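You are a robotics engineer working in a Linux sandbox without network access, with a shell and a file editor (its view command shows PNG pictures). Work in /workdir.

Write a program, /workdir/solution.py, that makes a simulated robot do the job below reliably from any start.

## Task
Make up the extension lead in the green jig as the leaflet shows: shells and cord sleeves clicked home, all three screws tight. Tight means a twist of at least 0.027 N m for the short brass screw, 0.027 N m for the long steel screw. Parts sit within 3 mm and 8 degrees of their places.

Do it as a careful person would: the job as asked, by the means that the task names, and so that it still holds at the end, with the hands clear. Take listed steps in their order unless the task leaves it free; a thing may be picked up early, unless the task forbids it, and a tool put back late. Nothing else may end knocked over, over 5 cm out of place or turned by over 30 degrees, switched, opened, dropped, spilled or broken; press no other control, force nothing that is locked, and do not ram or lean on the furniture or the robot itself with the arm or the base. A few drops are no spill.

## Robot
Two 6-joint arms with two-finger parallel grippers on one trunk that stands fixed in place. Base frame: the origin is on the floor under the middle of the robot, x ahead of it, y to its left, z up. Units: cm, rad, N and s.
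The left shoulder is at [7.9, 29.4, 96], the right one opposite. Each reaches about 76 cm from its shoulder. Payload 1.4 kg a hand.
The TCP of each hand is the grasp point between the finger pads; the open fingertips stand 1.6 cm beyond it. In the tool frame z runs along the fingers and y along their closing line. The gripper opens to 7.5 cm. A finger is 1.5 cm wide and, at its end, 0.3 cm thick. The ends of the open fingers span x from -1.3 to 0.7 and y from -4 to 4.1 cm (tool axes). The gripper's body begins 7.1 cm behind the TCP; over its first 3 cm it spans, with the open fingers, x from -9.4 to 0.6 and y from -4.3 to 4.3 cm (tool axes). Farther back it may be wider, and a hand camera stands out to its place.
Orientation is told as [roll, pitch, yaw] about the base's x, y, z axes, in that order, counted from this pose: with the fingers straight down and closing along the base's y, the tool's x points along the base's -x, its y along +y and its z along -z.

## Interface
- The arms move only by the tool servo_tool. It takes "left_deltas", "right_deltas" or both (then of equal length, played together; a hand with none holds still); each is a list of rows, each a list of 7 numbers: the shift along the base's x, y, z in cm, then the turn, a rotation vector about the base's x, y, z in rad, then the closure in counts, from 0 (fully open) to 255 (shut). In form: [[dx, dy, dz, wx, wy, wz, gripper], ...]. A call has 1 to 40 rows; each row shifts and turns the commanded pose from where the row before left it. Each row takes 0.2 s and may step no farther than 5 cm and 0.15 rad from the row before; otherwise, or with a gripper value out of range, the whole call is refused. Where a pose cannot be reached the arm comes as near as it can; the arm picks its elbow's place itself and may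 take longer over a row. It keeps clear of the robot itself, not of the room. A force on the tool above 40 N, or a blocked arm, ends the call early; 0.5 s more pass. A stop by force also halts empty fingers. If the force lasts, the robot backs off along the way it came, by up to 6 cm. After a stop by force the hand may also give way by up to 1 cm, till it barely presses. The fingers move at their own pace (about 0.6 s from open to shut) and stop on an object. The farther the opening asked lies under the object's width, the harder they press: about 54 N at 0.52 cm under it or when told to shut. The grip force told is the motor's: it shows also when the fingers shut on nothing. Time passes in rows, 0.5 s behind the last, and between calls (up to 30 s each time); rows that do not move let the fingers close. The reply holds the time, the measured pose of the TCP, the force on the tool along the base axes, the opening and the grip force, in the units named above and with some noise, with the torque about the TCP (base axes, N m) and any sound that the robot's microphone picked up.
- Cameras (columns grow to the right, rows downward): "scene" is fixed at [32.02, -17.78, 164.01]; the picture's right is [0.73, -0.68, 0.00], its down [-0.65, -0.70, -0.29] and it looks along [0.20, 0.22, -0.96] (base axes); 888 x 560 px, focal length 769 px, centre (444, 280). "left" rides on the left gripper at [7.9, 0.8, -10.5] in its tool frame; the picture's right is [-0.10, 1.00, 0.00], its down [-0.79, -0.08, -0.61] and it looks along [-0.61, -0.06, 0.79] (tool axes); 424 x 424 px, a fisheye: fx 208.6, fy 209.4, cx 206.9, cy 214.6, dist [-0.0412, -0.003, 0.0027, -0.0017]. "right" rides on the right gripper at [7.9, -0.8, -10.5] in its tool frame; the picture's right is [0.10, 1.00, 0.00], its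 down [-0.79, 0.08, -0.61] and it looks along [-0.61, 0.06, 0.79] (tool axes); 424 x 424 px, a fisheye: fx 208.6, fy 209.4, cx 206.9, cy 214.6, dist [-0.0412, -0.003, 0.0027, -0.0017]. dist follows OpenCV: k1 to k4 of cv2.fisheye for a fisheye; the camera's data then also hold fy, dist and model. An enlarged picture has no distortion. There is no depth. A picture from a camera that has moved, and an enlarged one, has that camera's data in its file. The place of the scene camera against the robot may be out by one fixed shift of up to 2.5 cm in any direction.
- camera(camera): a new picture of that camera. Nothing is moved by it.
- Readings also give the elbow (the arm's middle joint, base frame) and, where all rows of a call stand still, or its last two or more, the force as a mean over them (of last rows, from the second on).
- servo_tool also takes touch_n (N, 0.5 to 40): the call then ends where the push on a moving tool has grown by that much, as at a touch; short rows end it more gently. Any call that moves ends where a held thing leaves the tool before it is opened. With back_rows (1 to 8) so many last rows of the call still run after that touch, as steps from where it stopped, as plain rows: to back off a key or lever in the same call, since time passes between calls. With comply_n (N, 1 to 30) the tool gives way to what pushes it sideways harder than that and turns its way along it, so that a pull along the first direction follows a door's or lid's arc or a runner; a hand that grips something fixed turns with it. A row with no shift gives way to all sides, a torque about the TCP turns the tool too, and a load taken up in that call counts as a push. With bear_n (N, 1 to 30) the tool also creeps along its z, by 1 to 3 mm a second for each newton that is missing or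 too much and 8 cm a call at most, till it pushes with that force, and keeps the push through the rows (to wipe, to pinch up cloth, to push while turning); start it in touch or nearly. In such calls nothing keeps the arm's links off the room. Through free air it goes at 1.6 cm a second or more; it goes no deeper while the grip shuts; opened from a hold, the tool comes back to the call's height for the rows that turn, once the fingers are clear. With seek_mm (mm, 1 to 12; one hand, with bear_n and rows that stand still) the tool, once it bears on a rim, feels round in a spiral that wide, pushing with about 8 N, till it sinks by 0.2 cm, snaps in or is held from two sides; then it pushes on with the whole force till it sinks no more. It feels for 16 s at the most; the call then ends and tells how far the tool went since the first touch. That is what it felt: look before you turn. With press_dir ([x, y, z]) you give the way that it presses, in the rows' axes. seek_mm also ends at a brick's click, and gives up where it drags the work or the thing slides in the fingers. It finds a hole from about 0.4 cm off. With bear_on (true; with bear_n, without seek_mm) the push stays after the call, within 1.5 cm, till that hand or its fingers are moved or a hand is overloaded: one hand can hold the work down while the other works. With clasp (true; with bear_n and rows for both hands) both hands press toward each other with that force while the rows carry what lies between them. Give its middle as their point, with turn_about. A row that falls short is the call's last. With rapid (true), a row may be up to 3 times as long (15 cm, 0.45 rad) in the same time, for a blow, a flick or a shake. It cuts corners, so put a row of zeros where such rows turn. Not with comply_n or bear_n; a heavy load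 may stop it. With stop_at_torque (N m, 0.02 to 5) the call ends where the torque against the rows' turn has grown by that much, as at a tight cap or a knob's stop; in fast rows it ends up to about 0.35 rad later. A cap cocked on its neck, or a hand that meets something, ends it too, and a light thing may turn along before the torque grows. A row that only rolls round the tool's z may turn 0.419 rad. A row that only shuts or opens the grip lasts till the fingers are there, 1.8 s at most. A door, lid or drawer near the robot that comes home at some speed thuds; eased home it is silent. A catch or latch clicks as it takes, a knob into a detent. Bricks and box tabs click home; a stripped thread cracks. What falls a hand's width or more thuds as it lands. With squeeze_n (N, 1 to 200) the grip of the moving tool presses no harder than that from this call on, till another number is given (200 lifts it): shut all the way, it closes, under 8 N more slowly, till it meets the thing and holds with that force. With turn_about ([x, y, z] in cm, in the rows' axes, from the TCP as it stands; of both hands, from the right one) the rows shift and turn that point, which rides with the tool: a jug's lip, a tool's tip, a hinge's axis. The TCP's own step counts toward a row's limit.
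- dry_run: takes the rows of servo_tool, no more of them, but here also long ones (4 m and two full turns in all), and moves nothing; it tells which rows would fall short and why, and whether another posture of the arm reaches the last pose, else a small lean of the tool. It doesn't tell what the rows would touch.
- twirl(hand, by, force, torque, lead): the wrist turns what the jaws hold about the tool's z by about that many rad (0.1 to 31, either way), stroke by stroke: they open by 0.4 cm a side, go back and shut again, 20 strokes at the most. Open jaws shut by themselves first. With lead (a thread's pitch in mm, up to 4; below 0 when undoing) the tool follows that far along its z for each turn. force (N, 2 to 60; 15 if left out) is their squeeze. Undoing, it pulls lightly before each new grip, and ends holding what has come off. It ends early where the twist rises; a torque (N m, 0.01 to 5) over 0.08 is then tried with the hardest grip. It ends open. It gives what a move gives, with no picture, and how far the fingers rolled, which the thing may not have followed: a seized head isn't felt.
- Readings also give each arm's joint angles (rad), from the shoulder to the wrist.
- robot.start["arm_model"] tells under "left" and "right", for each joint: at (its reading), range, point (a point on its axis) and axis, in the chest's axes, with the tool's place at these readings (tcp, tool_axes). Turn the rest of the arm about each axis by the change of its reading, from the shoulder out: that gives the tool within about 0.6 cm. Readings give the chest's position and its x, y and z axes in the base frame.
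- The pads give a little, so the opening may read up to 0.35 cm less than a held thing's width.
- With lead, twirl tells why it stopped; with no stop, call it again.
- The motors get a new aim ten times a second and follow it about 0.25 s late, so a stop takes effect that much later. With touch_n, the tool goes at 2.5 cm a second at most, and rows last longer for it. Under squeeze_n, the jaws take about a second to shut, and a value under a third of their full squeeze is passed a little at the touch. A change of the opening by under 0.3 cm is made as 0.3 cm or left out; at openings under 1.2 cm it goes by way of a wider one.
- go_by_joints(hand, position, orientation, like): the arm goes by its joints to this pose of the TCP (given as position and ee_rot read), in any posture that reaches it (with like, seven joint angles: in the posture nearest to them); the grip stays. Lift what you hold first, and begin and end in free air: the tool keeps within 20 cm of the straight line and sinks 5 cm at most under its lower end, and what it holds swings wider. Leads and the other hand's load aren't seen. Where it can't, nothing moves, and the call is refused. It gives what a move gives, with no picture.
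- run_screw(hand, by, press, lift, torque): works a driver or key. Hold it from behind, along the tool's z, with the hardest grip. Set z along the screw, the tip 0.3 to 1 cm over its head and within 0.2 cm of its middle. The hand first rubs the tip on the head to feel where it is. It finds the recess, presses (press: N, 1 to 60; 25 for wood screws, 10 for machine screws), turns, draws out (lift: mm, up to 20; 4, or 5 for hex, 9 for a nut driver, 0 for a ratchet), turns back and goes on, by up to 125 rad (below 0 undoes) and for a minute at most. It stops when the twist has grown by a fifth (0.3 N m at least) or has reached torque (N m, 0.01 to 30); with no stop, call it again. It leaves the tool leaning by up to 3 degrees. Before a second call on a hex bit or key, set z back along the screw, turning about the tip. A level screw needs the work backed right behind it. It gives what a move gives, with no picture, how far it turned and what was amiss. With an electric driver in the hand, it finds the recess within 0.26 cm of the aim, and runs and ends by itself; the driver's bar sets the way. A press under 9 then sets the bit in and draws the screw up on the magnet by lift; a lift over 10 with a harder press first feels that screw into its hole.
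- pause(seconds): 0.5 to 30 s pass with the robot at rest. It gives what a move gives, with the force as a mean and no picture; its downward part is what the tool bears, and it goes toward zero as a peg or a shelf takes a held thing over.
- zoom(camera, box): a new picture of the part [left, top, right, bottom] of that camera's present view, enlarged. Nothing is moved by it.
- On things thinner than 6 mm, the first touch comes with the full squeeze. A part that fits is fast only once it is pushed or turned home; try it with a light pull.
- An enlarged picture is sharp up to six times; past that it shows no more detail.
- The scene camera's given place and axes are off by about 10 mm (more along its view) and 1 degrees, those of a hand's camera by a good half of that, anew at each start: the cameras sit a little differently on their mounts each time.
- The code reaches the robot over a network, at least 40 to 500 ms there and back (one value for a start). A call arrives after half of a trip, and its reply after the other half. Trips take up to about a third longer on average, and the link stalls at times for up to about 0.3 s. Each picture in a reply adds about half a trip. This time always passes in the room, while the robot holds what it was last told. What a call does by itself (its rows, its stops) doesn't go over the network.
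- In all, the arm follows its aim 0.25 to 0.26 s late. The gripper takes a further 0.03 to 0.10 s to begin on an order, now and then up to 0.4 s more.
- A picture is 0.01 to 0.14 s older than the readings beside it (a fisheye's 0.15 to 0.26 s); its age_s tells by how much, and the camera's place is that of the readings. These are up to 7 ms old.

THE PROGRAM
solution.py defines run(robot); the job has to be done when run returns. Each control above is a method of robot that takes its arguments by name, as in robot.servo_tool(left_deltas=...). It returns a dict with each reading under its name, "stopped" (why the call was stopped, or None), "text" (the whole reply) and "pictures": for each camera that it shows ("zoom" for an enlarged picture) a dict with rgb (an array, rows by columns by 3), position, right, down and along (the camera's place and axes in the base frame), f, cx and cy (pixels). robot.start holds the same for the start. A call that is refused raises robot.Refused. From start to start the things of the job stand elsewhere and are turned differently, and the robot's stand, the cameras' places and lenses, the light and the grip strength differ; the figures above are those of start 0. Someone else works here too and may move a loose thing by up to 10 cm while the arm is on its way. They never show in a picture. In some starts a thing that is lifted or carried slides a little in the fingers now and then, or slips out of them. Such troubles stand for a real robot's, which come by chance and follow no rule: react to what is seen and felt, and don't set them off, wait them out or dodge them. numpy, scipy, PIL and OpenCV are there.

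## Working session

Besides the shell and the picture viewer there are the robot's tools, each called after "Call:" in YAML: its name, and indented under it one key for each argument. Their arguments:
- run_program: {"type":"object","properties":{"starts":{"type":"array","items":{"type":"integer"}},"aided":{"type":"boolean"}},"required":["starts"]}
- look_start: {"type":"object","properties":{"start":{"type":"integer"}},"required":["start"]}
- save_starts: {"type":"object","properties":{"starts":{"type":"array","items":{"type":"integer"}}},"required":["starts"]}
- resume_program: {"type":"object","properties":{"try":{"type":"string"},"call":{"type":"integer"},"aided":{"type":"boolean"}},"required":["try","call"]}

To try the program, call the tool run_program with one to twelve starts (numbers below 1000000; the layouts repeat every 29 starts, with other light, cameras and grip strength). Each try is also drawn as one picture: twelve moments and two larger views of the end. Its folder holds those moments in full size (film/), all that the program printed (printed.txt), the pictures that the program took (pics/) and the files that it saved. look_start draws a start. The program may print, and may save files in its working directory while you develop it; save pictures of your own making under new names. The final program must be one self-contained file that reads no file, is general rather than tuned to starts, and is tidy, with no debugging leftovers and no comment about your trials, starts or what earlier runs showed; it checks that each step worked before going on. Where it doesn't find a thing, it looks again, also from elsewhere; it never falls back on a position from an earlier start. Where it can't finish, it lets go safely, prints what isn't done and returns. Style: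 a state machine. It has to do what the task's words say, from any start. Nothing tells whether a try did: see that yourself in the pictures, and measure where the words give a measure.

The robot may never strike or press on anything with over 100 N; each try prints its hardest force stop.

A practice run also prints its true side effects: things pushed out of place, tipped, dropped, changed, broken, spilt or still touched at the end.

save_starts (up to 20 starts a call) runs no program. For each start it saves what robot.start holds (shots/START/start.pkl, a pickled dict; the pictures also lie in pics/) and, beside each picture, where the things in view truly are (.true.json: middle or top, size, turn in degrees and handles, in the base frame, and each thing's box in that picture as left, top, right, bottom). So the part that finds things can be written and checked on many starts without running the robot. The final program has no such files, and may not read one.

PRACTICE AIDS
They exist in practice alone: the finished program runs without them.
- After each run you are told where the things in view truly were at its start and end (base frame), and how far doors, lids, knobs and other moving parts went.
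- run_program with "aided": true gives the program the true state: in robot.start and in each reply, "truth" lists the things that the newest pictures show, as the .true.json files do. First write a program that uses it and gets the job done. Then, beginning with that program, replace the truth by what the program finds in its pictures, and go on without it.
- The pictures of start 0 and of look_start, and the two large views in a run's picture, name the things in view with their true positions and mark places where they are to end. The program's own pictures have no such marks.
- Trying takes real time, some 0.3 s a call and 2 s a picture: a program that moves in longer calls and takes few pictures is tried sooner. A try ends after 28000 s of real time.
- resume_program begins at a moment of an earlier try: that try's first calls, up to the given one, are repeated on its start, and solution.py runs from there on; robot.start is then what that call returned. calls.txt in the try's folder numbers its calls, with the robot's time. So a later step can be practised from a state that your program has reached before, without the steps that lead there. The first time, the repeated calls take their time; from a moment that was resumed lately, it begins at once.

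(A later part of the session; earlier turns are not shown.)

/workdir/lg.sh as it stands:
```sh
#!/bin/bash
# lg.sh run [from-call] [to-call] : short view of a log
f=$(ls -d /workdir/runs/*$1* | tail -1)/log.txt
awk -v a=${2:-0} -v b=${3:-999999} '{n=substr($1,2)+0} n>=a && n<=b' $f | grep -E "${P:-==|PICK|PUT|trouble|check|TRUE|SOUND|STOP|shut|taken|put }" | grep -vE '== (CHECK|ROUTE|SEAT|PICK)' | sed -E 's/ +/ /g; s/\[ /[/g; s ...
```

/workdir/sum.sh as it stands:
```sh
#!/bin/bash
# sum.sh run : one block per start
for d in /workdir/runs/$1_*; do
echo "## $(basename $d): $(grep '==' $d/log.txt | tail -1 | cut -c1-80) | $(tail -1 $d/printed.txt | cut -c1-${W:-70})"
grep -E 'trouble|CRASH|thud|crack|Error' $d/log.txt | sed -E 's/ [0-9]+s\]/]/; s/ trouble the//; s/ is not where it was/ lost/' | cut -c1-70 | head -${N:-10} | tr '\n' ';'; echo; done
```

Call:
run_program:
  starts: [20,21,22,23,24,25,26,27,28,73,75,77]

```text
start 20: the program ran to its end; ended at 2328 s after 1022 calls; force stops 0; side effects: none; picture: runs/087_start20/film.png
truly, at the start (base frame, cm): brass prong middle [50.6, 10.4, 73.3], turned 127.0 degrees; brass contact rail middle [50.6, 20.6, 73.5], turned 108.0 degrees; brass prong middle [45.8, 9.5, 74.2], turned -90.0 degrees; brass contact rail middle [43.8, 17.3, 73.5], turned -109.0 degrees; white lower shell middle [60.8, 9.5, 74.0], turned -90.0 degrees; cream lower shell middle [61.0, 18.5, 74.0], turned -90.0 degrees; white upper shell middle [54.6, 9.5, 74.0], turned -90.0 degrees; cream upper shell middle [49.3, 33.9, 73.1], turned -147.0 degrees; white cord sleeve middle [57.0, -16.1, 74.0], turned -90.0 degrees; black cord sleeve middle [51.2, -16.6, 74.0], turned -90.0 degrees; short brass screw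 middle [57.3, 34.4, 72.2], turned 111.0 degrees; long steel screw middle [47.3, 23.9, 73.2], turned 92.0 degrees; long steel screw middle [47.3, 19.6, 73.2], turned 124.0 degrees; yellow flat screwdriver middle [60.1, 26.8, 79.7], turned -90.0 degrees; green jig middle [53.8, -2.0, 74.4], turned -90.0 degrees; lead work board middle [53.8, -5.0, 74.6], turned -90.0 degrees
truly, at the end (base frame, cm): brass prong middle [53.8, 0.6, 74.6], turned -45.0 degrees; brass contact rail middle [50.6, 20.6, 73.5], turned 108.0 degrees; brass prong middle [52.7, -3.9, 75.0], turned -92.0 degrees; brass contact rail middle [43.8, 17.3, 73.5], turned -109.0 degrees; white lower shell middle [53.6, -6.2, 74.8], turned -91.0 degrees; cream lower shell middle [47.9, -3.9, 74.9], turned -91.0 degrees; white upper shell middle [54.6, 9.5, 74.0], turned -90.0 degrees; cream upper shell middle [49.3, 33.9, 73.1], turned -147.0 degrees; white cord sleeve middle [57.0, -16.1, 74.0], turned -90.0 degrees; black cord sleeve middle [51.2, -16.7, 74.0], turned -90.0 degrees; short brass screw middle [57.3, 34.4, 72.2], turned 111.0 degrees; long steel screw middle [47.4, 23.9, 73.2], turned 21.0 degrees; long steel screw middle [47.2, 19.5, 73.2], turned -165.0 degrees; yellow flat screwdriver middle [60.6, 26.8, 79.7], turned -90.0 degrees; short grey cord middle [53.8, -29.6, 73.3]; green jig middle [50.5, -3.9, 74.4], turned -91.0 degrees
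Not done (the fingers cannot get at the prong): prong not fitted, rail not fitted, rail not fitted, black sleeve not fitted, white sleeve not fitted, cream upper shell not fitted, white upper shell not fitted, steel screw not fitted, steel screw not fitted, brass screw not fitted, jig not put back.

start 21: the program ran to its end; ended at 7470 s after 3667 calls; force stops 0; side effects: el driver is still touched; picture: runs/087_start21/film.png
truly, at the start (base frame, cm): brass prong middle [43.4, -2.5, 73.1], turned -165.0 degrees; brass contact rail middle [48.8, 13.5, 74.3], turned -90.0 degrees; brass prong middle [42.0, 9.6, 72.7], turned 2.0 degrees; brass contact rail middle [48.6, 29.1, 72.5], turned -44.0 degrees; white lower shell middle [60.8, 4.5, 74.0], turned -90.0 degrees; cream lower shell middle [61.0, 13.5, 74.0], turned -90.0 degrees; white upper shell middle [54.6, 4.5, 74.0], turned -90.0 degrees; cream upper shell middle [54.3, 13.5, 73.6], turned -90.0 degrees; white cord sleeve middle [57.0, -21.1, 74.0], turned -90.0 degrees; black cord sleeve middle [51.2, -21.6, 74.0], turned -90.0 degrees; short brass screw middle [46.6, 13.6, 73.2], turned -90.0 degrees; long steel screw middle [54.7, 26.7, 72.2], turned 123.0 degrees; long steel screw middle [49.7, 19.6, 73.2], turned 149.0 degrees; yellow flat screwdriver middle [60.1, 21.8, 79.7], turned -90.0 degrees; green jig middle [53.8, -7.0, 74.4], turned -90.0 degrees; lead work board middle [53.8, -10.0, 74.6], turned -90.0 degrees
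truly, at the end (base frame, cm): brass prong middle [52.7, -8.6, 75.0], turned -95.0 degrees; brass contact rail middle [48.7, -8.0, 75.2], turned -91.0 degrees; brass prong middle [54.5, -8.6, 75.0], turned -90.0 degrees; brass contact rail middle [46.8, -8.1, 75.2], turned -91.0 degrees; white lower shell middle [53.5, -10.9, 74.8], turned -91.0 degrees; cream lower shell middle [47.8, -8.6, 74.9], turned -91.0 degrees; white upper shell middle [53.5, -10.9, 75.5], turned -91.0 degrees; cream upper shell middle [47.8, -8.6, 75.9], turned -91.0 degrees; white cord sleeve middle [53.5, -12.2, 75.2], turned -90.0 degrees; black cord sleeve middle [47.7, -13.4, 75.3], turned -91.0 degrees; yellow flat screwdriver middle [35.8, 30.1, 95.6], turned 87.0 degrees; short grey cord middle [51.1, -26.4, 73.6]; green jig middle [50.4, -8.6, 74.4], turned -91.0 degrees; lead work board middle [54.0, -9.9, 74.6], turned -90.0 degrees; extension cord middle [48.2, 53.2, 67.3]; orange tester screwdriver middle [68.0, 25.1, 72.6], turned -12.0 degrees
Not done (the screwdriver has shifted between the fingers): screwdriver not put back, jig not put back.

start 22: the program ran to its end; ended at 3527 s after 1730 calls; force stops 0; side effects: none; picture: runs/087_start22/film.png
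truly, at the start (base frame, cm): brass prong middle [41.8, -10.0, 72.3], turned -89.0 degrees; brass contact rail middle [46.0, 23.1, 72.5], turned -130.0 degrees; brass prong middle [41.8, 9.6, 72.3], turned -43.0 degrees; brass contact rail middle [51.9, 24.6, 72.5], turned 84.0 degrees; white lower shell middle [60.8, -0.5, 74.0], turned -90.0 degrees; cream lower shell middle [61.0, 8.5, 74.0], turned -90.0 degrees; white upper shell middle [54.6, -0.5, 74.0], turned -90.0 degrees; cream upper shell middle [54.3, 8.5, 73.6], turned -90.0 degrees; white cord sleeve middle [57.0, -26.1, 74.0], turned -90.0 degrees; black cord sleeve middle [51.2, -26.6, 74.0], turned -90.0 degrees; long steel screw middle [56.5, 15.9, 73.2], turned -16.0 degrees; long steel screw middle [54.1, 20.7, 72.7], turned 93.0 degrees; green jig middle [53.8, -12.0, 74.4], turned -90.0 degrees; lead work board middle [53.8, -15.0, 74.6], turned -90.0 degrees; short grey cord middle [53.8, -39.6, 73.3]; extension cord middle [48.2, 48.2, 67.3]
truly, at the end (base frame, cm): brass prong middle [52.4, -13.5, 75.0], turned -90.0 degrees; brass contact rail middle [46.6, -12.9, 75.2], turned 89.0 degrees; brass prong middle [54.3, -13.5, 75.0], turned -90.0 degrees; white lower shell middle [53.3, -15.7, 74.8], turned -90.0 degrees; cream lower shell middle [47.5, -13.4, 74.9], turned -91.0 degrees; white upper shell middle [53.3, -15.7, 75.5], turned -90.0 degrees; cream upper shell middle [47.5, -13.4, 75.9], turned -91.0 degrees; white cord sleeve middle [53.3, -17.1, 75.2], turned -91.0 degrees; black cord sleeve middle [47.5, -18.3, 75.3], turned -90.0 degrees; yellow flat screwdriver middle [60.1, 16.8, 79.7], turned -89.0 degrees; short grey cord middle [51.0, -31.2, 73.6]; orange tester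 screwdriver middle [68.0, 20.1, 72.6], turned -12.0 degrees; white plug middle [72.2, 17.9, 74.0], turned 161.0 degrees; white plug middle [72.8, 14.1, 73.3], turned -151.0 degrees; steel colander middle [77.5, 15.6, 76.3], turned -117.0 degrees; three-way socket block middle [68.7, 32.3, 73.0], turned -171.0 degrees
truly, parts that move: outlet switch turns from -12 (shut) to 12 (open) degrees: -12 at the start, -12 to -12 on the way, -12 at the end

start 23: the program ran to its end; ended at 5053 s after 2745 calls; force stops 0; side effects: none; picture: runs/087_start23/film.png
truly, at the start (base frame, cm): brass prong middle [46.9, -1.8, 73.3], turned 169.0 degrees; brass contact rail middle [43.8, 3.5, 74.3], turned -90.0 degrees; brass prong middle [37.2, -7.3, 72.3], turned 125.0 degrees; brass contact rail middle [44.5, 18.8, 72.5], turned -173.0 degrees; white lower shell middle [55.8, -5.5, 74.0], turned -90.0 degrees; cream lower shell middle [56.0, 3.5, 74.0], turned -90.0 degrees; white upper shell middle [49.6, -5.5, 74.0], turned -90.0 degrees; cream upper shell middle [49.3, 3.5, 73.6], turned -90.0 degrees; white cord sleeve middle [52.0, -31.1, 74.0], turned -90.0 degrees; black cord sleeve middle [46.2, -31.6, 74.0], turned -90.0 degrees; long steel screw middle [44.5, 9.6, 73.2], turned -23.0 degrees; green jig middle [48.8, -17.0, 74.4], turned -90.0 degrees; lead work board middle [48.8, -20.0, 74.6], turned -90.0 degrees; yellow flat screwdriver middle [55.1, 11.8, 79.7], turned -90.0 degrees; short grey cord middle [48.8, -44.6, 73.3]; extension lead leaflet middle [72.5, -20.8, 84.4], turned -90.0 degrees
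truly, at the end (base frame, cm): brass prong middle [50.9, -17.2, 75.0], turned -89.0 degrees; brass contact rail middle [45.2, -16.6, 75.2], turned -92.0 degrees; brass contact rail middle [47.1, -16.7, 75.2], turned -92.0 degrees; white lower shell middle [51.8, -19.5, 74.8], turned -92.0 degrees; cream lower shell middle [46.1, -17.1, 74.9], turned -92.0 degrees; white upper shell middle [51.8, -19.5, 75.5], turned -92.0 degrees; cream upper shell middle [46.1, -17.1, 75.9], turned -91.0 degrees; white cord sleeve middle [51.8, -20.8, 75.2], turned -93.0 degrees; black cord sleeve middle [46.0, -21.9, 75.3], turned -92.0 degrees; short grey cord middle [48.5, -34.8, 73.6]; green jig middle [48.7, -17.2, 74.4], turned -92.0 degrees; lead work board middle [48.8, -20.0, 74.6], turned -90.0 degrees; yellow flat screwdriver middle [55.5, 11.8, 79.7], turned -72.0 degrees; extension cord middle [43.2, 43.2, 67.3]; steel pliers middle [55.2, 53.2, 80.9], turned -90.0 degrees; pliers handle middle [54.7, 54.4, 81.0], turned to 0.0 degrees (shut 0.0, open 36.0)
truly, parts that move: right box flap turns from 0 (shut) to 212 (open) degrees: 212 at the start, 212 to 212 on the way, 212 at the end; pliers handle turns from 0 (shut) to 36 (open) degrees: 0 at the start, 0 to 0 on the way, 0 at the end
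The extension lead is made up.

start 24: the program ran to its end; ended at 6859 s after 2864 calls; force stops 0; side effects: none; picture: runs/087_start24/film.png
truly, at the start (base frame, cm): brass prong middle [40.1, 11.4, 73.2], turned 18.0 degrees; brass contact rail middle [43.8, 18.5, 74.3], turned -90.0 degrees; brass prong middle [37.2, 15.7, 72.3], turned 101.0 degrees; brass contact rail middle [43.4, 33.5, 72.5], turned 53.0 degrees; white lower shell middle [55.8, 9.5, 74.0], turned -90.0 degrees; cream lower shell middle [56.0, 18.5, 74.0], turned -90.0 degrees; white upper shell middle [49.6, 9.5, 74.0], turned -90.0 degrees; cream upper shell middle [49.3, 18.5, 73.6], turned -90.0 degrees; white cord sleeve middle [52.0, -16.1, 74.0], turned -90.0 degrees; black cord sleeve middle [46.2, -16.6, 74.0], turned -90.0 degrees; yellow flat screwdriver middle [55.1, 26.8, 79.7], turned -90.0 degrees; green jig middle [48.8, -2.0, 74.4], turned -90.0 degrees; lead work board middle [48.8, -5.0, 74.6], turned -90.0 degrees; orange tester screwdriver middle [63.0, 30.1, 72.6], turned -12.0 degrees; short grey cord middle [48.8, -29.6, 73.3]; white plug middle [67.2, 27.9, 74.0], turned 161.0 degrees
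truly, at the end (base frame, cm): brass prong middle [48.5, 2.6, 75.0], turned -82.0 degrees; brass contact rail middle [42.7, 2.3, 75.2], turned -83.0 degrees; brass contact rail middle [40.9, 2.0, 75.2], turned -83.0 degrees; white lower shell middle [47.9, 0.2, 74.8], turned -83.0 degrees; cream lower shell middle [41.9, 1.6, 74.9], turned -82.0 degrees; white upper shell middle [47.9, 0.2, 75.5], turned -82.0 degrees; cream upper shell middle [41.9, 1.6, 75.9], turned -83.0 degrees; white cord sleeve middle [48.1, -1.1, 75.2], turned -80.0 degrees; black cord sleeve middle [42.5, -3.2, 75.3], turned -83.0 degrees; long steel screw middle [48.2, 0.8, 76.1], turned -59.0 degrees; short grey cord middle [38.5, -7.4, 72.0]; green jig middle [44.4, 2.0, 74.4], turned -82.0 degrees; yellow flat screwdriver middle [55.7, 30.4, 79.7], turned -91.0 degrees; lead work board middle [49.3, -1.4, 74.6], turned -90.0 degrees; orange tester screwdriver middle [63.0, 30.1, 72.6], turned -12.0 degrees; white plug middle [67.2, 27.9, 74.0], turned 161.0 degrees
truly, parts that move: outlet switch turns from -12 (shut) to 12 (open) degrees: -12 at the start, -12 to -12 on the way, -12 at the end

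start 25: the program ran to its end; ended at 4647 s after 2072 calls; force stops 0; side effects: none; picture: runs/087_start25/film.png
truly, at the start (base frame, cm): brass prong middle [32.1, 14.4, 72.7], turned -162.0 degrees; brass contact rail middle [38.8, 23.5, 74.3], turned -90.0 degrees; brass prong middle [35.3, 19.1, 73.6], turned 90.0 degrees; brass contact rail middle [39.4, 37.7, 72.5], turned -139.0 degrees; white lower shell middle [50.8, 14.5, 74.0], turned -90.0 degrees; cream lower shell middle [51.0, 23.5, 74.0], turned -90.0 degrees; white upper shell middle [44.6, 14.5, 74.0], turned -90.0 degrees; cream upper shell middle [44.3, 23.5, 73.6], turned -90.0 degrees; white cord sleeve middle [47.0, -11.1, 74.0], turned -90.0 degrees; black cord sleeve middle [41.2, -11.6, 74.0], turned -90.0 degrees; short brass screw middle [40.0, 33.1, 73.2], turned -121.0 degrees; long steel screw middle [46.0, 33.9, 73.2], turned 55.0 degrees; long steel screw middle [42.8, 31.8, 73.9], turned -90.0 degrees; yellow flat screwdriver middle [50.1, 31.8, 79.7], turned -90.0 degrees; green jig middle [43.8, 3.0, 74.4], turned -90.0 degrees; lead work board middle [43.8, 0.0, 74.6], turned -90.0 degrees
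truly, at the end (base frame, cm): brass prong middle [48.0, 3.1, 75.0], turned -90.0 degrees; brass contact rail middle [42.2, 3.6, 75.2], turned 90.0 degrees; brass prong middle [46.1, 3.0, 75.0], turned -90.0 degrees; brass contact rail middle [40.2, 3.5, 75.2], turned 90.0 degrees; white lower shell middle [47.0, 0.8, 74.8], turned -90.0 degrees; cream lower shell middle [41.2, 3.0, 74.9], turned -90.0 degrees; white upper shell middle [47.0, 0.9, 75.7], turned -91.0 degrees; cream upper shell middle [41.2, 3.0, 75.9], turned -90.0 degrees; white cord sleeve middle [47.0, -0.5, 75.2], turned -90.0 degrees; black cord sleeve middle [41.2, -1.8, 75.3], turned -89.0 degrees; short brass screw middle [40.1, 33.1, 73.2], turned -58.0 degrees; long steel screw middle [45.2, 8.4, 74.6], turned 9.0 degrees; long steel screw middle [42.8, 31.8, 73.9], turned -90.0 degrees; yellow flat screwdriver middle [50.4, 31.8, 79.7], turned -92.0 degrees; white plug middle [64.7, 25.0, 73.7], turned 85.0 degrees; white plug middle [62.8, 29.1, 73.3], turned -151.0 degrees
truly, parts that move: right box flap turns from 0 (shut) to 212 (open) degrees: 212 at the start, 212 to 212 on the way, 212 at the end

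start 26: the program ran to its end; ended at 5587 s after 2914 calls; force stops 1, the hardest at 40 N; side effects: el driver is still touched; picture: runs/087_start26/film.png
truly, at the start (base frame, cm): brass prong middle [50.5, -1.6, 73.3], turned 135.0 degrees; brass contact rail middle [43.4, 9.1, 73.5], turned 101.0 degrees; brass prong middle [50.3, -5.5, 73.3], turned -35.0 degrees; brass contact rail middle [50.3, 18.2, 72.5], turned -47.0 degrees; white lower shell middle [60.8, -5.5, 74.0], turned -90.0 degrees; cream lower shell middle [61.0, 3.5, 74.0], turned -90.0 degrees; white upper shell middle [54.6, -5.5, 74.0], turned -90.0 degrees; cream upper shell middle [54.3, 3.5, 73.6], turned -90.0 degrees; white cord sleeve middle [57.0, -31.1, 74.0], turned -90.0 degrees; black cord sleeve middle [51.2, -31.6, 74.0], turned -90.0 degrees; short brass screw middle [51.0, 23.4, 72.2], turned -48.0 degrees; long steel screw middle [54.2, 26.1, 72.2], turned -44.0 degrees; long steel screw middle [56.4, 22.8, 72.2], turned 156.0 degrees; yellow flat screwdriver middle [60.1, 11.8, 79.7], turned -90.0 degrees; green jig middle [53.8, -17.0, 74.4], turned -90.0 degrees; lead work board middle [53.8, -20.0, 74.6], turned -90.0 degrees
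truly, at the end (base frame, cm): brass prong middle [56.0, -16.9, 75.0], turned -91.0 degrees; brass contact rail middle [50.3, -16.5, 75.2], turned 89.0 degrees; brass prong middle [57.9, -17.0, 75.0], turned -90.0 degrees; brass contact rail middle [52.1, -16.5, 75.2], turned 89.0 degrees; white lower shell middle [56.9, -19.2, 74.8], turned -91.0 degrees; cream lower shell middle [51.2, -16.9, 74.9], turned -91.0 degrees; white upper shell middle [56.9, -19.2, 75.5], turned -91.0 degrees; cream upper shell middle [51.2, -16.9, 75.9], turned -91.0 degrees; white cord sleeve middle [56.9, -20.6, 75.2], turned -93.0 degrees; black cord sleeve middle [51.1, -21.8, 75.3], turned -86.0 degrees; yellow flat screwdriver middle [35.6, 29.7, 95.9], turned 103.0 degrees; short grey cord middle [53.6, -34.8, 73.6]; green jig middle [53.8, -17.0, 74.4], turned -91.0 degrees; lead work board middle [53.8, -20.0, 74.6], turned -90.0 degrees; extension cord middle [48.2, 43.2, 67.3]; pliers handle middle [59.7, 54.4, 81.0], turned to 0.0 degrees (shut 0.0, open 36.0)
truly, parts that move: pliers handle turns from 0 (shut) to 36 (open) degrees: 0 at the start, 0 to 0 on the way, 0 at the end
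Not done (the screwdriver's holder is out of reach): screwdriver not put back.

start 27: the program ran to its end; ended at 7397 s after 3340 calls; force stops 0; side effects: none; picture: runs/087_start27/film.png
truly, at the start (base frame, cm): brass prong middle [44.8, -0.9, 73.3], turned 120.0 degrees; brass contact rail middle [52.8, 31.4, 72.5], turned -141.0 degrees; brass prong middle [42.7, 17.6, 72.8], turned 59.0 degrees; brass contact rail middle [51.3, 22.1, 74.4], turned 12.0 degrees; white lower shell middle [60.8, 4.5, 74.0], turned -90.0 degrees; cream lower shell middle [61.0, 13.5, 74.0], turned -90.0 degrees; white upper shell middle [54.6, 4.5, 74.0], turned -90.0 degrees; cream upper shell middle [54.3, 13.5, 73.6], turned -90.0 degrees; white cord sleeve middle [57.0, -21.1, 74.0], turned -90.0 degrees; black cord sleeve middle [51.2, -21.6, 74.0], turned -90.0 degrees; short brass screw middle [47.3, 10.4, 73.2], turned -2.0 degrees; long steel screw middle [47.1, 13.4, 73.2], turned 163.0 degrees; long steel screw middle [49.6, 26.3, 72.2], turned -137.0 degrees; green jig middle [53.8, -7.0, 74.4], turned -90.0 degrees; lead work board middle [53.8, -10.0, 74.6], turned -90.0 degrees; extension cord middle [48.2, 53.2, 67.3]
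truly, at the end (base frame, cm): brass prong middle [57.7, -7.5, 75.0], turned -90.0 degrees; brass contact rail middle [51.9, -7.0, 75.2], turned 90.0 degrees; brass prong middle [55.8, -7.5, 75.0], turned -89.0 degrees; brass contact rail middle [50.0, -7.0, 75.2], turned -90.0 degrees; white lower shell middle [56.8, -9.7, 74.8], turned -89.0 degrees; cream lower shell middle [51.0, -7.5, 74.9], turned -90.0 degrees; white upper shell middle [56.8, -9.7, 75.5], turned -90.0 degrees; cream upper shell middle [51.0, -7.5, 75.9], turned -91.0 degrees; white cord sleeve middle [56.8, -11.1, 75.2], turned -89.0 degrees; black cord sleeve middle [51.0, -12.3, 75.3], turned -90.0 degrees; short brass screw middle [56.8, -9.3, 75.3], turned -154.0 degrees; long steel screw middle [51.0, -8.4, 75.6], turned -118.0 degrees; long steel screw middle [51.0, -5.6, 75.6], turned 34.0 degrees; short grey cord middle [52.4, -25.6, 73.6]; yellow flat screwdriver middle [60.2, 21.8, 79.7], turned -74.0 degrees; lead work board middle [53.9, -10.0, 74.6], turned -90.0 degrees
truly, parts that move: pliers handle turns from 0 (shut) to 36 (open) degrees: 0 at the start, 0 to 0 on the way, 0 at the end
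The extension lead is made up.

start 28: the program ran to its end; ended at 4524 s after 2462 calls; force stops 0; side effects: none; picture: runs/087_start28/film.png
truly, at the start (base frame, cm): brass prong middle [37.6, -2.6, 72.8], turned 16.0 degrees; brass contact rail middle [43.8, 8.5, 74.3], turned -90.0 degrees; brass prong middle [38.4, -6.4, 73.3], turned -78.0 degrees; brass contact rail middle [40.3, 8.5, 74.3], turned -90.0 degrees; white lower shell middle [55.8, -0.5, 74.0], turned -90.0 degrees; cream lower shell middle [56.0, 8.5, 74.0], turned -90.0 degrees; white upper shell middle [49.6, -0.5, 74.0], turned -90.0 degrees; cream upper shell middle [46.0, 30.3, 72.6], turned 34.0 degrees; white cord sleeve middle [52.0, -26.1, 74.0], turned -90.0 degrees; black cord sleeve middle [46.2, -26.6, 74.0], turned -90.0 degrees; short brass screw middle [38.6, 20.9, 72.2], turned 104.0 degrees; long steel screw middle [42.5, 21.4, 72.2], turned 90.0 degrees; yellow flat screwdriver middle [55.1, 16.8, 79.7], turned -90.0 degrees; green jig middle [48.8, -12.0, 74.4], turned -90.0 degrees; lead work board middle [48.8, -15.0, 74.6], turned -90.0 degrees; orange tester screwdriver middle [63.0, 20.1, 72.6], turned -12.0 degrees
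truly, at the end (base frame, cm): brass prong middle [51.2, -11.9, 75.0], turned -91.0 degrees; brass contact rail middle [47.2, -11.5, 75.2], turned -90.0 degrees; brass contact rail middle [45.3, -11.4, 75.2], turned -90.0 degrees; white lower shell middle [52.1, -14.2, 74.8], turned -91.0 degrees; cream lower shell middle [46.3, -12.0, 74.9], turned -90.0 degrees; white upper shell middle [52.1, -14.2, 75.5], turned -91.0 degrees; cream upper shell middle [46.3, -12.0, 75.9], turned -90.0 degrees; white cord sleeve middle [52.0, -15.5, 75.2], turned -90.0 degrees; black cord sleeve middle [46.3, -16.8, 75.3], turned -86.0 degrees; short grey cord middle [48.7, -29.8, 73.6]; yellow flat screwdriver middle [55.2, 16.7, 79.7], turned -61.0 degrees; lead work board middle [48.8, -15.0, 74.6], turned -90.0 degrees; green jig middle [48.9, -12.0, 74.4], turned -90.0 degrees; extension cord middle [43.2, 48.2, 67.3]; three-way socket block middle [63.7, 32.3, 73.0], turned -171.0 degrees; orange tester screwdriver middle [63.0, 20.1, 72.6], turned -12.0 degrees
The extension lead is made up.

start 73: the program ran to its end; ended at 6672 s after 3055 calls; force stops 0; side effects: none; picture: runs/087_start73/film.png
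truly, at the start (base frame, cm): brass prong middle [31.5, -16.1, 72.3], turned -69.0 degrees; brass contact rail middle [36.2, 6.1, 73.5], turned 89.0 degrees; brass prong middle [31.9, 2.7, 72.3], turned 150.0 degrees; brass contact rail middle [36.8, 19.9, 72.5], turned 164.0 degrees; white lower shell middle [50.8, -5.5, 74.0], turned -90.0 degrees; cream lower shell middle [51.0, 3.5, 74.0], turned -90.0 degrees; white upper shell middle [44.6, -5.5, 74.0], turned -90.0 degrees; cream upper shell middle [44.2, 21.0, 72.6], turned -43.0 degrees; white cord sleeve middle [47.0, -31.1, 74.0], turned -90.0 degrees; black cord sleeve middle [41.2, -31.6, 74.0], turned -90.0 degrees; long steel screw middle [44.0, 6.2, 73.2], turned -162.0 degrees; yellow flat screwdriver middle [50.1, 11.8, 79.7], turned -90.0 degrees; green jig middle [43.8, -17.0, 74.4], turned -90.0 degrees; lead work board middle [43.8, -20.0, 74.6], turned -90.0 degrees; short grey cord middle [43.8, -44.6, 73.3]; orange tester screwdriver middle [58.0, 15.1, 72.6], turned -12.0 degrees
truly, at the end (base frame, cm): brass prong middle [46.1, -17.0, 75.0], turned -90.0 degrees; brass contact rail middle [42.2, -16.4, 75.2], turned 89.0 degrees; brass contact rail middle [40.3, -16.4, 75.2], turned 90.0 degrees; white lower shell middle [47.0, -19.2, 74.8], turned -90.0 degrees; cream lower shell middle [41.3, -17.0, 74.9], turned -91.0 degrees; white upper shell middle [47.0, -19.2, 75.5], turned -90.0 degrees; cream upper shell middle [41.3, -17.0, 75.9], turned -91.0 degrees; white cord sleeve middle [47.0, -20.6, 75.2], turned -89.0 degrees; black cord sleeve middle [41.2, -21.8, 75.3], turned -86.0 degrees; short grey cord middle [43.8, -34.8, 73.6]; green jig middle [43.9, -17.0, 74.4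], turned -90.0 degrees; lead work board middle [43.9, -20.0, 74.6], turned -90.0 degrees; yellow flat screwdriver middle [50.5, 11.9, 79.7], turned -66.0 degrees; extension cord middle [38.2, 43.2, 67.3]; steel pliers middle [50.2, 53.2, 80.9], turned -90.0 degrees; pliers handle middle [49.7, 54.4, 81.0], turned to 0.0 degrees (shut 0.0, open 36.0)
truly, parts that move: right box flap turns from 0 (shut) to 212 (open) degrees: 212 at the start, 212 to 212 on the way, 212 at the end; pliers handle turns from 0 (shut) to 36 (open) degrees: 0 at the start, 0 to 0 on the way, 0 at the end
The extension lead is made up.

start 75: the program ran to its end; ended at 1934 s after 955 calls; force stops 0; side effects: none; picture: runs/087_start75/film.png
truly, at the start (base frame, cm): brass prong middle [45.1, 6.4, 73.3], turned 176.0 degrees; brass contact rail middle [45.0, 19.2, 73.5], turned -44.0 degrees; brass prong middle [42.1, 11.1, 72.2], turned 80.0 degrees; brass contact rail middle [50.0, 33.9, 72.5], turned 101.0 degrees; white lower shell middle [60.8, 9.5, 74.0], turned -90.0 degrees; cream lower shell middle [61.0, 18.5, 74.0], turned -90.0 degrees; white upper shell middle [54.6, 9.5, 74.0], turned -90.0 degrees; cream upper shell middle [54.3, 18.5, 73.6], turned -90.0 degrees; white cord sleeve middle [57.0, -16.1, 74.0], turned -90.0 degrees; black cord sleeve middle [51.2, -16.6, 74.0], turned -90.0 degrees; long steel screw middle [44.0, 24.2, 73.2], turned -19.0 degrees; long steel screw middle [49.9, 24.5, 73.2], turned 50.0 degrees; yellow flat screwdriver middle [60.1, 26.8, 79.7], turned -90.0 degrees; green jig middle [53.8, -2.0, 74.4], turned -90.0 degrees; lead work board middle [53.8, -5.0, 74.6], turned -90.0 degrees; orange tester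 screwdriver middle [68.0, 30.1, 72.6], turned -12.0 degrees
truly, at the end (base frame, cm): brass prong middle [52.7, -4.1, 75.0], turned -91.0 degrees; brass contact rail middle [45.0, 19.2, 73.5], turned -44.0 degrees; brass prong middle [52.6, 0.4, 74.6], turned 89.0 degrees; brass contact rail middle [50.0, 33.9, 72.5], turned 101.0 degrees; white lower shell middle [53.5, -6.2, 74.8], turned -91.0 degrees; cream lower shell middle [47.8, -4.0, 74.9], turned -90.0 degrees; white upper shell middle [54.6, 9.5, 74.0], turned -90.0 degrees; cream upper shell middle [54.3, 18.5, 73.6], turned -90.0 degrees; white cord sleeve middle [57.0, -16.1, 74.0], turned -90.0 degrees; black cord sleeve middle [51.2, -16.6, 74.0], turned -90.0 degrees; long steel screw middle [44.0, 24.1, 73.2], turned -90.0 degrees; long steel screw middle [50.0, 24.4, 73.2], turned -21.0 degrees; yellow flat screwdriver middle [60.1, 26.8, 79.7], turned -90.0 degrees; short grey cord middle [53.8, -29.6, 73.3]; green jig middle [50.4, -4.0, 74.4], turned -91.0 degrees; lead work board middle [53.8, -5.0, 74.6], turned -90.0 degrees
Not done (the fingers cannot get at the prong): prong not fitted, rail not fitted, rail not fitted, black sleeve not fitted, white sleeve not fitted, cream upper shell not fitted, white upper shell not fitted, steel screw not fitted, steel screw not fitted, brass screw not fitted, jig not put back.

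start 77: the program ran to its end; ended at 6773 s after 3462 calls; force stops 0; side effects: none; picture: runs/087_start77/film.png
truly, at the start (base frame, cm): brass prong middle [45.2, 3.4, 73.3], turned 50.0 degrees; brass contact rail middle [50.9, 22.0, 72.2], turned 0.0 degrees; brass prong middle [38.5, -4.5, 73.3], turned -93.0 degrees; brass contact rail middle [42.0, 6.7, 73.5], turned -100.0 degrees; white lower shell middle [55.8, -0.5, 74.0], turned -90.0 degrees; cream lower shell middle [56.0, 8.5, 74.0], turned -90.0 degrees; white upper shell middle [49.6, -0.5, 74.0], turned -90.0 degrees; cream upper shell middle [49.3, 8.5, 73.6], turned -90.0 degrees; white cord sleeve middle [52.0, -26.1, 74.0], turned -90.0 degrees; black cord sleeve middle [46.2, -26.6, 74.0], turned -90.0 degrees; yellow flat screwdriver middle [55.1, 16.8, 79.7], turned -90.0 degrees; green jig middle [48.8, -12.0, 74.4], turned -90.0 degrees; lead work board middle [48.8, -15.0, 74.6], turned -90.0 degrees; orange tester screwdriver middle [63.0, 20.1, 72.6], turned -12.0 degrees; white plug middle [67.2, 17.9, 74.0], turned 161.0 degrees; short grey cord middle [48.8, -39.6, 73.3]
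truly, at the end (base frame, cm): brass contact rail middle [47.2, -11.3, 75.2], turned -90.0 degrees; brass contact rail middle [45.2, -11.3, 75.2], turned -90.0 degrees; white lower shell middle [52.0, -14.1, 74.8], turned -90.0 degrees; cream lower shell middle [46.3, -11.9, 74.9], turned -90.0 degrees; white upper shell middle [52.0, -14.1, 75.5], turned -90.0 degrees; cream upper shell middle [46.3, -11.9, 75.9], turned -90.0 degrees; white cord sleeve middle [52.0, -15.5, 75.2], turned -90.0 degrees; black cord sleeve middle [46.3, -16.7, 75.3], turned -88.0 degrees; short grey cord middle [48.9, -29.7, 73.6]; yellow flat screwdriver middle [55.2, 16.8, 79.7], turned -67.0 degrees; lead work board middle [48.8, -15.0, 74.6], turned -90.0 degrees; green jig middle [48.9, -11.9, 74.4], turned -91.0 degrees; extension cord middle [43.2, 48.2, 67.3]; three-way socket block middle [63.7, 32.3, 73.0], turned -171.0 degrees; orange tester screwdriver middle [63.0, 20.1, 72.6], turned -12.0 degrees; steel pliers middle [55.2, 58.2, 80.9], turned -90.0 degrees
truly, parts that move: outlet switch turns from -12 (shut) to 12 (open) degrees: -12 at the start, -12 to -12 on the way, -12 at the end
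The extension lead is made up.
```

```bash
cd /workdir && N=30 W=60 ./sum.sh 087
```

```text
## 087_start20: [1021 2317s] == FINISH prong real 2993 cpu 467 | Not done (the fingers cannot get at the prong): prong not fi
[1021] fingers cannot get at the prong;
## 087_start21: [3662 7448s] == FINISH  real 6755 cpu 994 | Not done (the screwdriver has shifted between the fingers): 
[429] prong cannot be taken on as it is held;[1167] SOUND heard: thud;[1167] steel screw has slipped out;[1339] SOUND heard: thud;[1343] steel screw has slipped out;[3491] screwdriver does not go in;[3536] screwdriver has shifted between the fingers;[3544] trouble out of the left arm's reach;[3551] screwdriver's holder is out of reach;[3558] trouble out of the left arm's reach;[3565] trouble out of the left arm's reach;[3572] trouble out of the left arm's reach;[3579] trouble out of the left arm's reach;[3586] trouble out of the left arm's reach;[3593] trouble out of the left arm's reach;[3662] screwdriver has shifted between the fingers;
## 087_start22: [1355 2785s] == FIND steel screw real 3622 cpu 589 | 
[976] fingers missed the steel screw;[1730] trouble no steel screw is to be seen;
## 087_start23: [2742 5036s] == FINISH  real 5422 cpu 805 | The extension lead is made up.
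[814] black sleeve does not sit in its place;[936] black sleeve does not click;
## 087_start24: [2641 6192s] == FIND steel screw real 7040 cpu 2176 | 
[339] white lower shell has been moved;[746] black sleeve does not sit in its place;[764] black sleeve lost;[880] white sleeve does not sit in its place;[1176] white upper shell does not go in;[1438] steel screw does not sit in its place;[1723] fingers missed the steel screw;[1802] steel screw lost;[1831] steel screw lost;[1875] steel screw lost;[2209] steel screw lost;[2232] steel screw lost;[2283] steel screw lost;[2574] steel screw lost;
## 087_start25: [1745 3913s] == FIND steel screw real 4681 cpu 797 | 
[712] black sleeve does not sit in its place;[1090] fingers missed the white upper shell;[1658] steel screw lost;[1677] steel screw lost;[2072] trouble no steel screw is to be seen;
## 087_start26: [2910 5567s] == FINISH  real 5831 cpu 984 | Not done (the screwdriver's holder is out of reach): screwdr
[757] black sleeve does not sit in its place;[1253] steel screw has slipped out;[1298] fingers missed the steel screw;[1649] brass screw does not sit in its place;[1832] fingers cannot get at the screwdriver;[2839] screwdriver's holder is out of reach;[2847] screwdriver's holder is out of reach;[2854] screwdriver's holder is out of reach;[2861] screwdriver's holder is out of reach;[2868] screwdriver's holder is out of reach;[2875] screwdriver's holder is out of reach;[2882] screwdriver's holder is out of reach;[2889] screwdriver's holder is out of reach;[2896] screwdriver's holder is out of reach;[2903] screwdriver's holder is out of reach;[2910] screwdriver's holder is out of reach;
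## 087_start27: [3338 7381s] == FINISH  real 6613 cpu 985 | The extension lead is made up.
[383] prong lost;[717] prong does not sit in its place;[2963] screwdriver sits askew in the grip;
## 087_start28: [2459 4509s] == FINISH  real 5007 cpu 778 | The extension lead is made up.
[422] prong lost;[809] left arm was stopped on its way;[811] cream upper shell has slipped out;
## 087_start73: [3052 6656s] == FINISH  real 6325 cpu 989 | The extension lead is made up.
[635] black sleeve does not sit in its place;[700] black sleeve has been moved;[1145] SOUND heard: thud;[1148] steel screw has slipped out;[1191] fingers missed the steel screw;[1316] brass screw lost;[2287] screwdriver sits askew in the grip;
## 087_start75: [953 1911s] == FINISH prong real 2803 cpu 449 | Not done (the fingers cannot get at the prong): prong not fi
[953] fingers cannot get at the prong;
## 087_start77: [3458 6754s] == FINISH  real 6467 cpu 977 | The extension lead is made up.
[426] prong does not sit in its place;[748] black sleeve does not sit in its place;[825] black sleeve does not sit in its place;[890] black sleeve does not sit in its place;[955] black sleeve does not sit in its place;[1391] fingers missed the steel screw;
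```

```bash
cd /workdir && cat src/driving.py
```

```text
from detect import *

# ---------------------------------------------------------------- the screwdriver

SWING, PITCH, THREAD_TURNS, MOST_STROKES = 1.95, 0.05, 6, 40
BLADE_PRESS, SLIDE_PRESS, SLIDE_PUSH, FIRM_TWIST, JIG_DRAG = 4.0, 2.5, 3.5, 0.16, 5.0
EASY_ELBOW, EASY_LEAN, FAIR_LEAN, MOST_LEAN, MOST_DRAG = 0.8, 0.025, 0.065, 0.155, 4.5
SCREW_PLACES = np.array([(x, BLOCK_Y, 3.7) for x in BLOCK_SCREWS] + [(PLUG_X + PLUG_SCREW, PLUG_Y, 3.0)])
BLADE_GUESSES = np.radians([0, 0, 10, -10, -10, 10, 0, 0, 22, -22, -22, 22, 60, 60, -60, -60, 40, -40, -40, 40, 90, 90])


def slot_angle(shots, head, screens):
    """The direction on the board along which the pictures of a screw's head are most even."""
    x, y = np.mgrid[-0.2:0.2:27j, -0.2:0.2:27j].reshape(2, -1)
    disc = np.c_[x, y, 0 * x][np.hypot(x, y) < 0.2]
    angles, scores = np.radians(np.arange(0, 180, 2)), np.zeros(90)
    for shot in shots:
        points = disc[shot.shows(head + disc, screens)]
        if len(points) > len(disc) / 3:
            grey, plane = shot.sample(shot.project(head + points)[None])[0].mean(1), points + UP
            grey = grey - plane @ np.linalg.lstsq(plane, grey, rcond=None)[0]
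            for k, angle in enumerate(angles):
                lanes = np.round((points @ (-np.sin(angle), np.cos(angle), 0) + 0.21) / 0.03).astype(int)
                scores[k] += (np.bincount(lanes, grey) ** 2 / (np.bincount(lanes) + 2)).sum() / (grey @ grey + 4 * len(grey))
    return angles[np.argmax(sum(np.roll(scores, k) * (3 - abs(k)) for k in range(-2, 3)))]


class Driving(Detecting):
    def driver_hold(self, P, grips):
        """The left hand's Hold on the screwdriver standing at P, by the best of these grips; or None."""
        arm, things = self.arms["left"], [b for b in self.obstacles() if b.solid is not SOLIDS["screwdriver"]]

        def judge(item):
            cost, grip = item
            room = min(gap(arm.solids(T, 4.0), things, 1) for T in (P @ grip.T, backed(P @ grip.T, HOVER)))
            return room > 0.2 and (cost + 1 - room, Hold(arm, grip, P @ grip.T, 0.1, 4.0, cost))

        costs = [grip.cost + strain(arm, P @ grip.T, raised(P @ grip.T, 6), backed(P @ grip.T, HOVER)) for grip in grips]
        return cheapest([(cost, (cost, grip)) for cost, grip in zip(costs, grips)], judge)[1]

    def fetch_driver(self, driver):
        """Take the screwdriver with the left hand, by two flats of its six-sided handle if it can be."""
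        hold = self.driver_hold(driver.world, [Grip(S @ FETCHING_GRIP.T, FETCHING_GRIP.width, 2.0 * (k % 6 > 0)) for k, S in enumerate(spins(36))])
        if hold is None:
            raise Stuck("the fingers cannot get at the screwdriver")
        self.pick(driver, hold, 25, 6.0)

    def pass_driver(self, giver):
        """Pass the screwdriver between the fetching hand and the working hand."""
        give, take = (FETCHING_GRIP, WORKING_GRIP) if giver.side == "left" else (WORKING_GRIP, FETCHING_GRIP)
        for turn in (0, 0.2, -0.2):
            grip = Grip(giver.meant_grip.T @ inv(give.T) @ pose(rz(np.pi + turn)) @ take.T, take.width)
            meeting = self.meeting(giver.held, giver, giver.present_grip(), grip, 0.2)
            if meeting is not None:
                return self.hand_over(giver, meeting, 200 if take is WORKING_GRIP else 25)
        raise Stuck("the screwdriver cannot be passed as it is held")

    def stow_driver(self):
        """Stand the screwdriver, which the left hand holds, in its holder, turned as it was if it can be."""
        home, held = HOMES["screwdriver"], self.arms["left"].meant_grip
        hold = self.driver_hold(home, [Grip(S @ held.T, held.width, 3 * np.linalg.norm(twist(S))) for S in spins(36)])
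        if hold is None:
            raise Stuck("the screwdriver's holder is out of reach")
        self.put(hold, self.board, hold.T @ inv(held.T), DRIVER_STAND[2] + 0.25, tries=12)

    def toward_shoulder(self, point):
        return unit((apply(self.arms["right"].base, (6, -30, 0)) - point) * (1, 1, 0))

    def drag_jig(self, way):
        """Take the jig by two of its pins and slide it that way over the board."""
        def judge(pair):
            hold = self.hold(pair[0], self.jig, self.jig.world, pair[1], (0, 0.1, 0.2))
            return hold and (pair[1].cost + hold.cost + strain(pair[0], shift(*way) @ hold.T), hold)

        pairs = product(self.arms.values(), GRIPS["jig"])
        hold = cheapest([(grip.cost + reach(arm, self.jig.world, grip), (arm, grip)) for arm, grip in pairs], judge)[1]
        if hold is None:
            raise Stuck("the fingers cannot get at the jig")
        arm, (eyes, _) = hold.arm, self.grasp(self.jig, hold, 200)
        start, led = arm.T, arm.give(JIG_DRAG * unit(way), (0, 0, TIP_Z))
        try:
            arm.lead(led, 5)
            for share in np.linspace(0, 1, int(np.linalg.norm(way)) + 2)[1:]:
                arm.settle(shift(*share * way) @ start, within=(0.25, 0.25, 0.5), angle=0.05, tries=2)
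            arm.lead(-led, 5)
        finally:
            moved = (arm.T - start)[:3, 3] * (1, 1, 0)
            self.jig.T, self.dragged = shift(*moved) @ self.jig.T, self.dragged + moved
            self.jog_jig(0.3)
            arm.grip(hold.opening + 0.6)
        arm.rise(HOVER + 1)
        self.sight(eyes, self.jig, search=True)
        if np.linalg.norm(moved - way) > 1.5:
            raise Stuck("the jig does not slide")

    def drag_needed(self):
        """The shift of the jig that brings the screws' places within easy reach of the working arm; None if they are in reach."""
        points = apply(self.jig.world, SCREW_PLACES)
        ways = np.outer(np.arange(2.0, MOST_DRAG + 0.1 - np.linalg.norm(self.dragged), 0.25), self.toward_shoulder(self.jig.middle))
        if len(ways) == 0 or all(self.lean_for(point) <= FAIR_LEAN for point in points):
            return None
        return next((way for way in ways if all(self.lean_for(point + way) <= EASY_LEAN for point in points)), ways[-1])

    def over_screw(self, point, lean):
        """The working hand's posture with the blade at the point, leaning toward the shoulder."""
        T = pose(rot(lean * np.cross(UP, self.toward_shoulder(point))), point) @ WORKING_GRIP.T
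        return np.r_[self.arms["right"].joints_for(T)[:5], SWING]

    def lean_for(self, point):
        """The least lean at which the working arm is easy over the point; infinite if there is none."""
        return next((lean for lean in np.arange(0, 0.3, 0.01) if self.over_screw(point + UP, lean)[2] > EASY_ELBOW), np.inf)

    def blade_over(self, point, axis):
        """The working hand's pose with the blade at the point and the roll axis in that direction."""
        arm = self.arms["right"]
        return pose(rot(np.cross(arm.T[:3, 2], axis)), point) @ pose(None, -arm.held.world[:3, 3]) @ arm.T

    def hover_blade(self, eyes, screw, axis, roll):
        """Hold the blade over the screw at that roll and see it anew, for it creeps in the grip; tells the slot's angle."""
        arm, head = self.arms["right"], screw.world[:3, 3]
        arm.roll(roll - arm.q[5], stop_at_torque=0.1)
        arm.settle(self.blade_over(head + 0.6 * UP, axis), arm.held.T[:3, 3], within=(0.15, 0.15, 0.2), angle=0.025)
        for spread, search in ((0.008, False), (0.025, True)):
            arm.held.doubt((0.01, 0.005, 0.02, 0.001, spread, 0), arm.T @ shift(-TCP_OFFSET, 0, -7))
            fit = self.sight(eyes, arm.held, 4, [screw.parent], head + 2 * UP, search)
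            if fit.share(arm.held) > 0.5:
                break
        if np.hypot(*arm.held.T[:2, 3] + (TCP_OFFSET, 0)) > 1.0:
            raise Askew("the screwdriver sits askew in the grip")
        return slot_angle([view[0] for view in fit.views], screw.world[:3, 3], [arm.held] + arm.fingers)

    def land_blade(self, point, axis, press):
        """Set the blade on a point and bear on it; tells by how much the joints are led on."""
        arm = self.arms["right"]
        tip = arm.held.T[:3, 3]
        arm.settle(self.blade_over(point + 0.25 * UP, axis), tip, within=(0.06, 0.06, 0.15), angle=0.025, tries=5)
        arm.lower(self.blade_over(point - 0.08 * UP, axis), tip, 0.05, 0.2)
        led = arm.give(-press * UP, tip)
        arm.lead(led, 4, 1)
        return led

    def slide_in(self, point, axis, way):
        """Set the blade beside the slot and slide it across, so that it drops in; tells by how much the joints are led on."""
        arm = self.arms["right"]
        led = self.land_blade(point - 0.14 * way, axis, SLIDE_PRESS)
        push, more = (arm.give(force, arm.held.T[:3, 3]) for force in (SLIDE_PUSH * way, -2 * UP))
        arm.lead(push, 12)
        arm.lead(more - push, 5)
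        return led + more

    def stands_firm(self):
        """Turn on in short steps; tells whether the screw withstands a firm twist of the blade."""
        arm = self.arms["right"]
        felt = 0
        for _ in range(12):
            arm.roll(-0.013, rest=3)
            self.note("twist", arm.q[5], arm.torque[2])
            felt = felt + 1 if arm.torque[2] > FIRM_TWIST else 0
            if felt == 2:
                break
        arm.roll(0.035)
        return felt == 2

    def turn_screw(self, screw, led, angle, pace):
        """Turn the blade that bears on the screw, and lift it off; tells whether the screw stood firm."""
        arm, firm = self.arms["right"], False
        before = arm.q[5]
        stopped = angle > 0 and arm.roll(-min(angle, before + SWING), pace, stop_at_torque=0.1)
        turns = screw.turns + (before - arm.q[5]) / (2 * np.pi)
        screw.T, screw.turns = raised(screw.T, PITCH * (min(screw.turns, THREAD_TURNS) - min(turns, THREAD_TURNS))), turns
        self.note("stroke", turns, arm.q[5], arm.held.world[:3, 3] - screw.world[:3, 3], arm.held.T[:2, 3] + (TCP_OFFSET, 0), arm.width)
        if stopped:
            arm.lead(led, 4, 1)
            firm = self.stands_firm()
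        arm.lead(-led, 3, 0)
        arm.rise(0.8, arm.held.T[:3, 3])
        self.jog_jig(0.05)
        return firm

    def tighten(self, screw):
        """Run the screw down by the blade's friction, stroke by stroke; where it stays, find the slot and twist it tight."""
        arm, point = self.arms["right"], screw.world[:3, 3]
        q = self.over_screw(point + 1.2 * UP, min(self.lean_for(point), MOST_LEAN))
        if slack(q) < 0:
            raise Stuck("the %s is out of reach" % screw.kind)
        self.go(arm, arm.pose_at(q))
        sweep = [arm.pose_at(np.r_[q[:5], roll]) for roll in np.linspace(-SWING, SWING, 9)]
        eyes, axis = [self.other(arm)] * self.post_spotter(arm, point, sweep[-1], sweep=sweep) + [arm], sweep[-1][:3, 2]
        self.sight(eyes[::-1], arm.held, 8, [screw.parent], point + 4 * UP, search=True)
        last, tries, roll = None, 0, SWING
        for _ in range(MOST_STROKES):
            slot = self.hover_blade(eyes, screw, axis, roll)
            stays, last = last is not None and abs(wrap(slot - last, np.pi)) < 0.35, slot
            self.note("slot", np.degrees(slot), stays)
            if stays and screw.turns > THREAD_TURNS - 1:
                blade = np.arctan2(*arm.held.world[1::-1, 0]) + BLADE_GUESSES[tries % len(BLADE_GUESSES)]
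                roll, tries = 0.2 + wrap(arm.q[5] + slot - blade - 0.2, np.pi), tries + 1
                if abs(roll - arm.q[5]) > 0.5:
                    self.hover_blade(eyes, screw, axis, roll)
                else:
                    arm.roll(roll - arm.q[5])
                led = self.slide_in(screw.world[:3, 3], axis, rz(slot) @ (0, (-1) ** tries, 0))
                firm = self.turn_screw(screw, led, 0.7, 0.04)
            else:
                led, roll = self.land_blade(screw.world[:3, 3], axis, BLADE_PRESS), SWING
                centred = np.linalg.norm((arm.held.world - screw.world)[:2, 3]) < 0.25
                firm = self.turn_screw(screw, led, 2 * SWING * centred, 0.07 if stays or screw.turns > THREAD_TURNS - 1.5 else 0.14)
            if firm and screw.turns > THREAD_TURNS - 1.5:
                return
        raise Stuck("the %s does not come tight" % screw.kind)
```

```bash
cd /workdir && P="==|PICK|PUT|trouble|check|route|step|shove|free|SOUND" W=170 ./lg.sh 087_start75 330 955 | grep -v "== NEXT" | head -70
```

```text
[335] step SEAT 0.832 True
[335] PUT left tilt=[-40. -1.] x=[0. -0.8] open=1.20 cost=0.67 gT=[-0.46 -0.54 1.87] w=0.76 drop=0.10 [2.2 3.2 1.4 0. 0. 0. ]
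[363] check white lower shell [-0.016 0.008 0.166 0. 0.006 -0.006] 0.177
[363] == PRESS white lower shell real 1116 cpu 175
[382] SOUND heard: snap
[386] route prong 6.688
[386] route prong 1.582
[386] PICK right tilt=[-24. 0.] x=[-0.1 -0.9] open=1.50 cost=0.19 gT=[0.06 0. 1.64] w=0.40 drop=0.00 [-8.42 -8.69 0.27 -8.03 -7.4 -93.9 ]
[410] step SEAT 0.327 True
[410] PUT right tilt=[-34. -0.] x=[0.8 -0. ] open=1.50 cost=0.16 gT=[0.06 0. 1.64] w=0.40 drop=0.00 [-2.25 -0.95 0.55 0. 0. 0. ]
[436] check prong [0.04 0.04 0.002 -0.007 -0.004 -0.013] 0.009
[436] route prong inf
[436] == FREE prong real 1422 cpu 224
[436] PICK left tilt=[-0. -0.] x=[-1. 0.2] open=1.09 cost=0.32 gT=[-0.42 -1.48 0.18] w=0.39 drop=0.00 [-13.06 -11.72 -0.75 -8.52 -120.96 123.28]
[485] route prong inf
[485] == FREE prong real 1557 cpu 245
[485] PICK left tilt=[12. -0.] x=[1. 0.] open=1.49 cost=0.01 gT=[0.18 -1.53 0.15] w=0.39 drop=0.00 [-14.78 -7.48 0.32 -3.74 127.16 -127.31]
[541] route prong inf
[541] == FREE prong real 1699 cpu 263
[541] PICK left tilt=[12. -0.] x=[1. 0.] open=1.49 cost=0.02 gT=[0.18 -1.53 0.13] w=0.39 drop=0.00 [-7.94 -7.37 0.27 2.56 -127.64 126.14]
[583] route prong inf
[583] == FREE prong real 1817 cpu 282
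[583] PICK left tilt=[-12. 0.] x=[-1. -0.] open=1.49 cost=0.07 gT=[0.1 -1.55 0.12] w=0.39 drop=0.00 [-8.19 -7.48 0.27 2.82 -128.28 125.78]
[634] route prong inf
[634] == FREE prong real 1965 cpu 304
[634] PICK left tilt=[-12. 0.] x=[-1. -0.] open=1.49 cost=0.07 gT=[0.11 -1.55 0.16] w=0.39 drop=0.00 [-8.12 -7.52 0.28 -4.78 126.24 -127.46]
[685] route prong inf
[685] == FREE prong real 2117 cpu 324
[685] PICK left tilt=[24. -0.] x=[0.9 0. ] open=1.49 cost=0.01 gT=[0.28 -1.51 0.16] w=0.39 drop=0.00 [-8.06 -7.62 0.33 3.32 -126.26 127.38]
[749] route prong inf
[749] == FREE prong real 2276 cpu 350
[749] PICK left tilt=[24. 0.] x=[0.9 0. ] open=1.80 cost=0.25 gT=[0.65 -1.5 -0. ] w=0.70 drop=0.04 [-2.63 -0.96 1.66 2.78 -126.89 126.69]
[796] route prong inf
[796] == FREE prong real 2410 cpu 375
[796] PICK left tilt=[24. -0.] x=[0.9 0. ] open=1.49 cost=0.20 gT=[0.27 -1.51 0.15] w=0.39 drop=0.00 [-2.53 -1.11 1.72 2.25 -126.76 126.56]
[848] route prong inf
[848] == FREE prong real 2540 cpu 400
[848] PICK left tilt=[23. 0.] x=[0.9 0. ] open=1.80 cost=0.27 gT=[1.22 -1.51 0. ] w=0.70 drop=0.04 [-2.55 -1.12 1.63 -3.6 126.9 -127.19]
[899] route prong inf
[899] == FREE prong real 2682 cpu 426
[899] PICK left tilt=[24. -0.] x=[0.9 0. ] open=1.49 cost=0.27 gT=[0.27 -1.51 0.15] w=0.39 drop=0.00 [-2.37 -0.97 1.74 3.68 -127.09 127.19]
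[953] route prong inf
[953] == FREE prong real 2803 cpu 449
[953] trouble the fingers cannot get at the prong
[953] == FINISH prong real 2803 cpu 449
```

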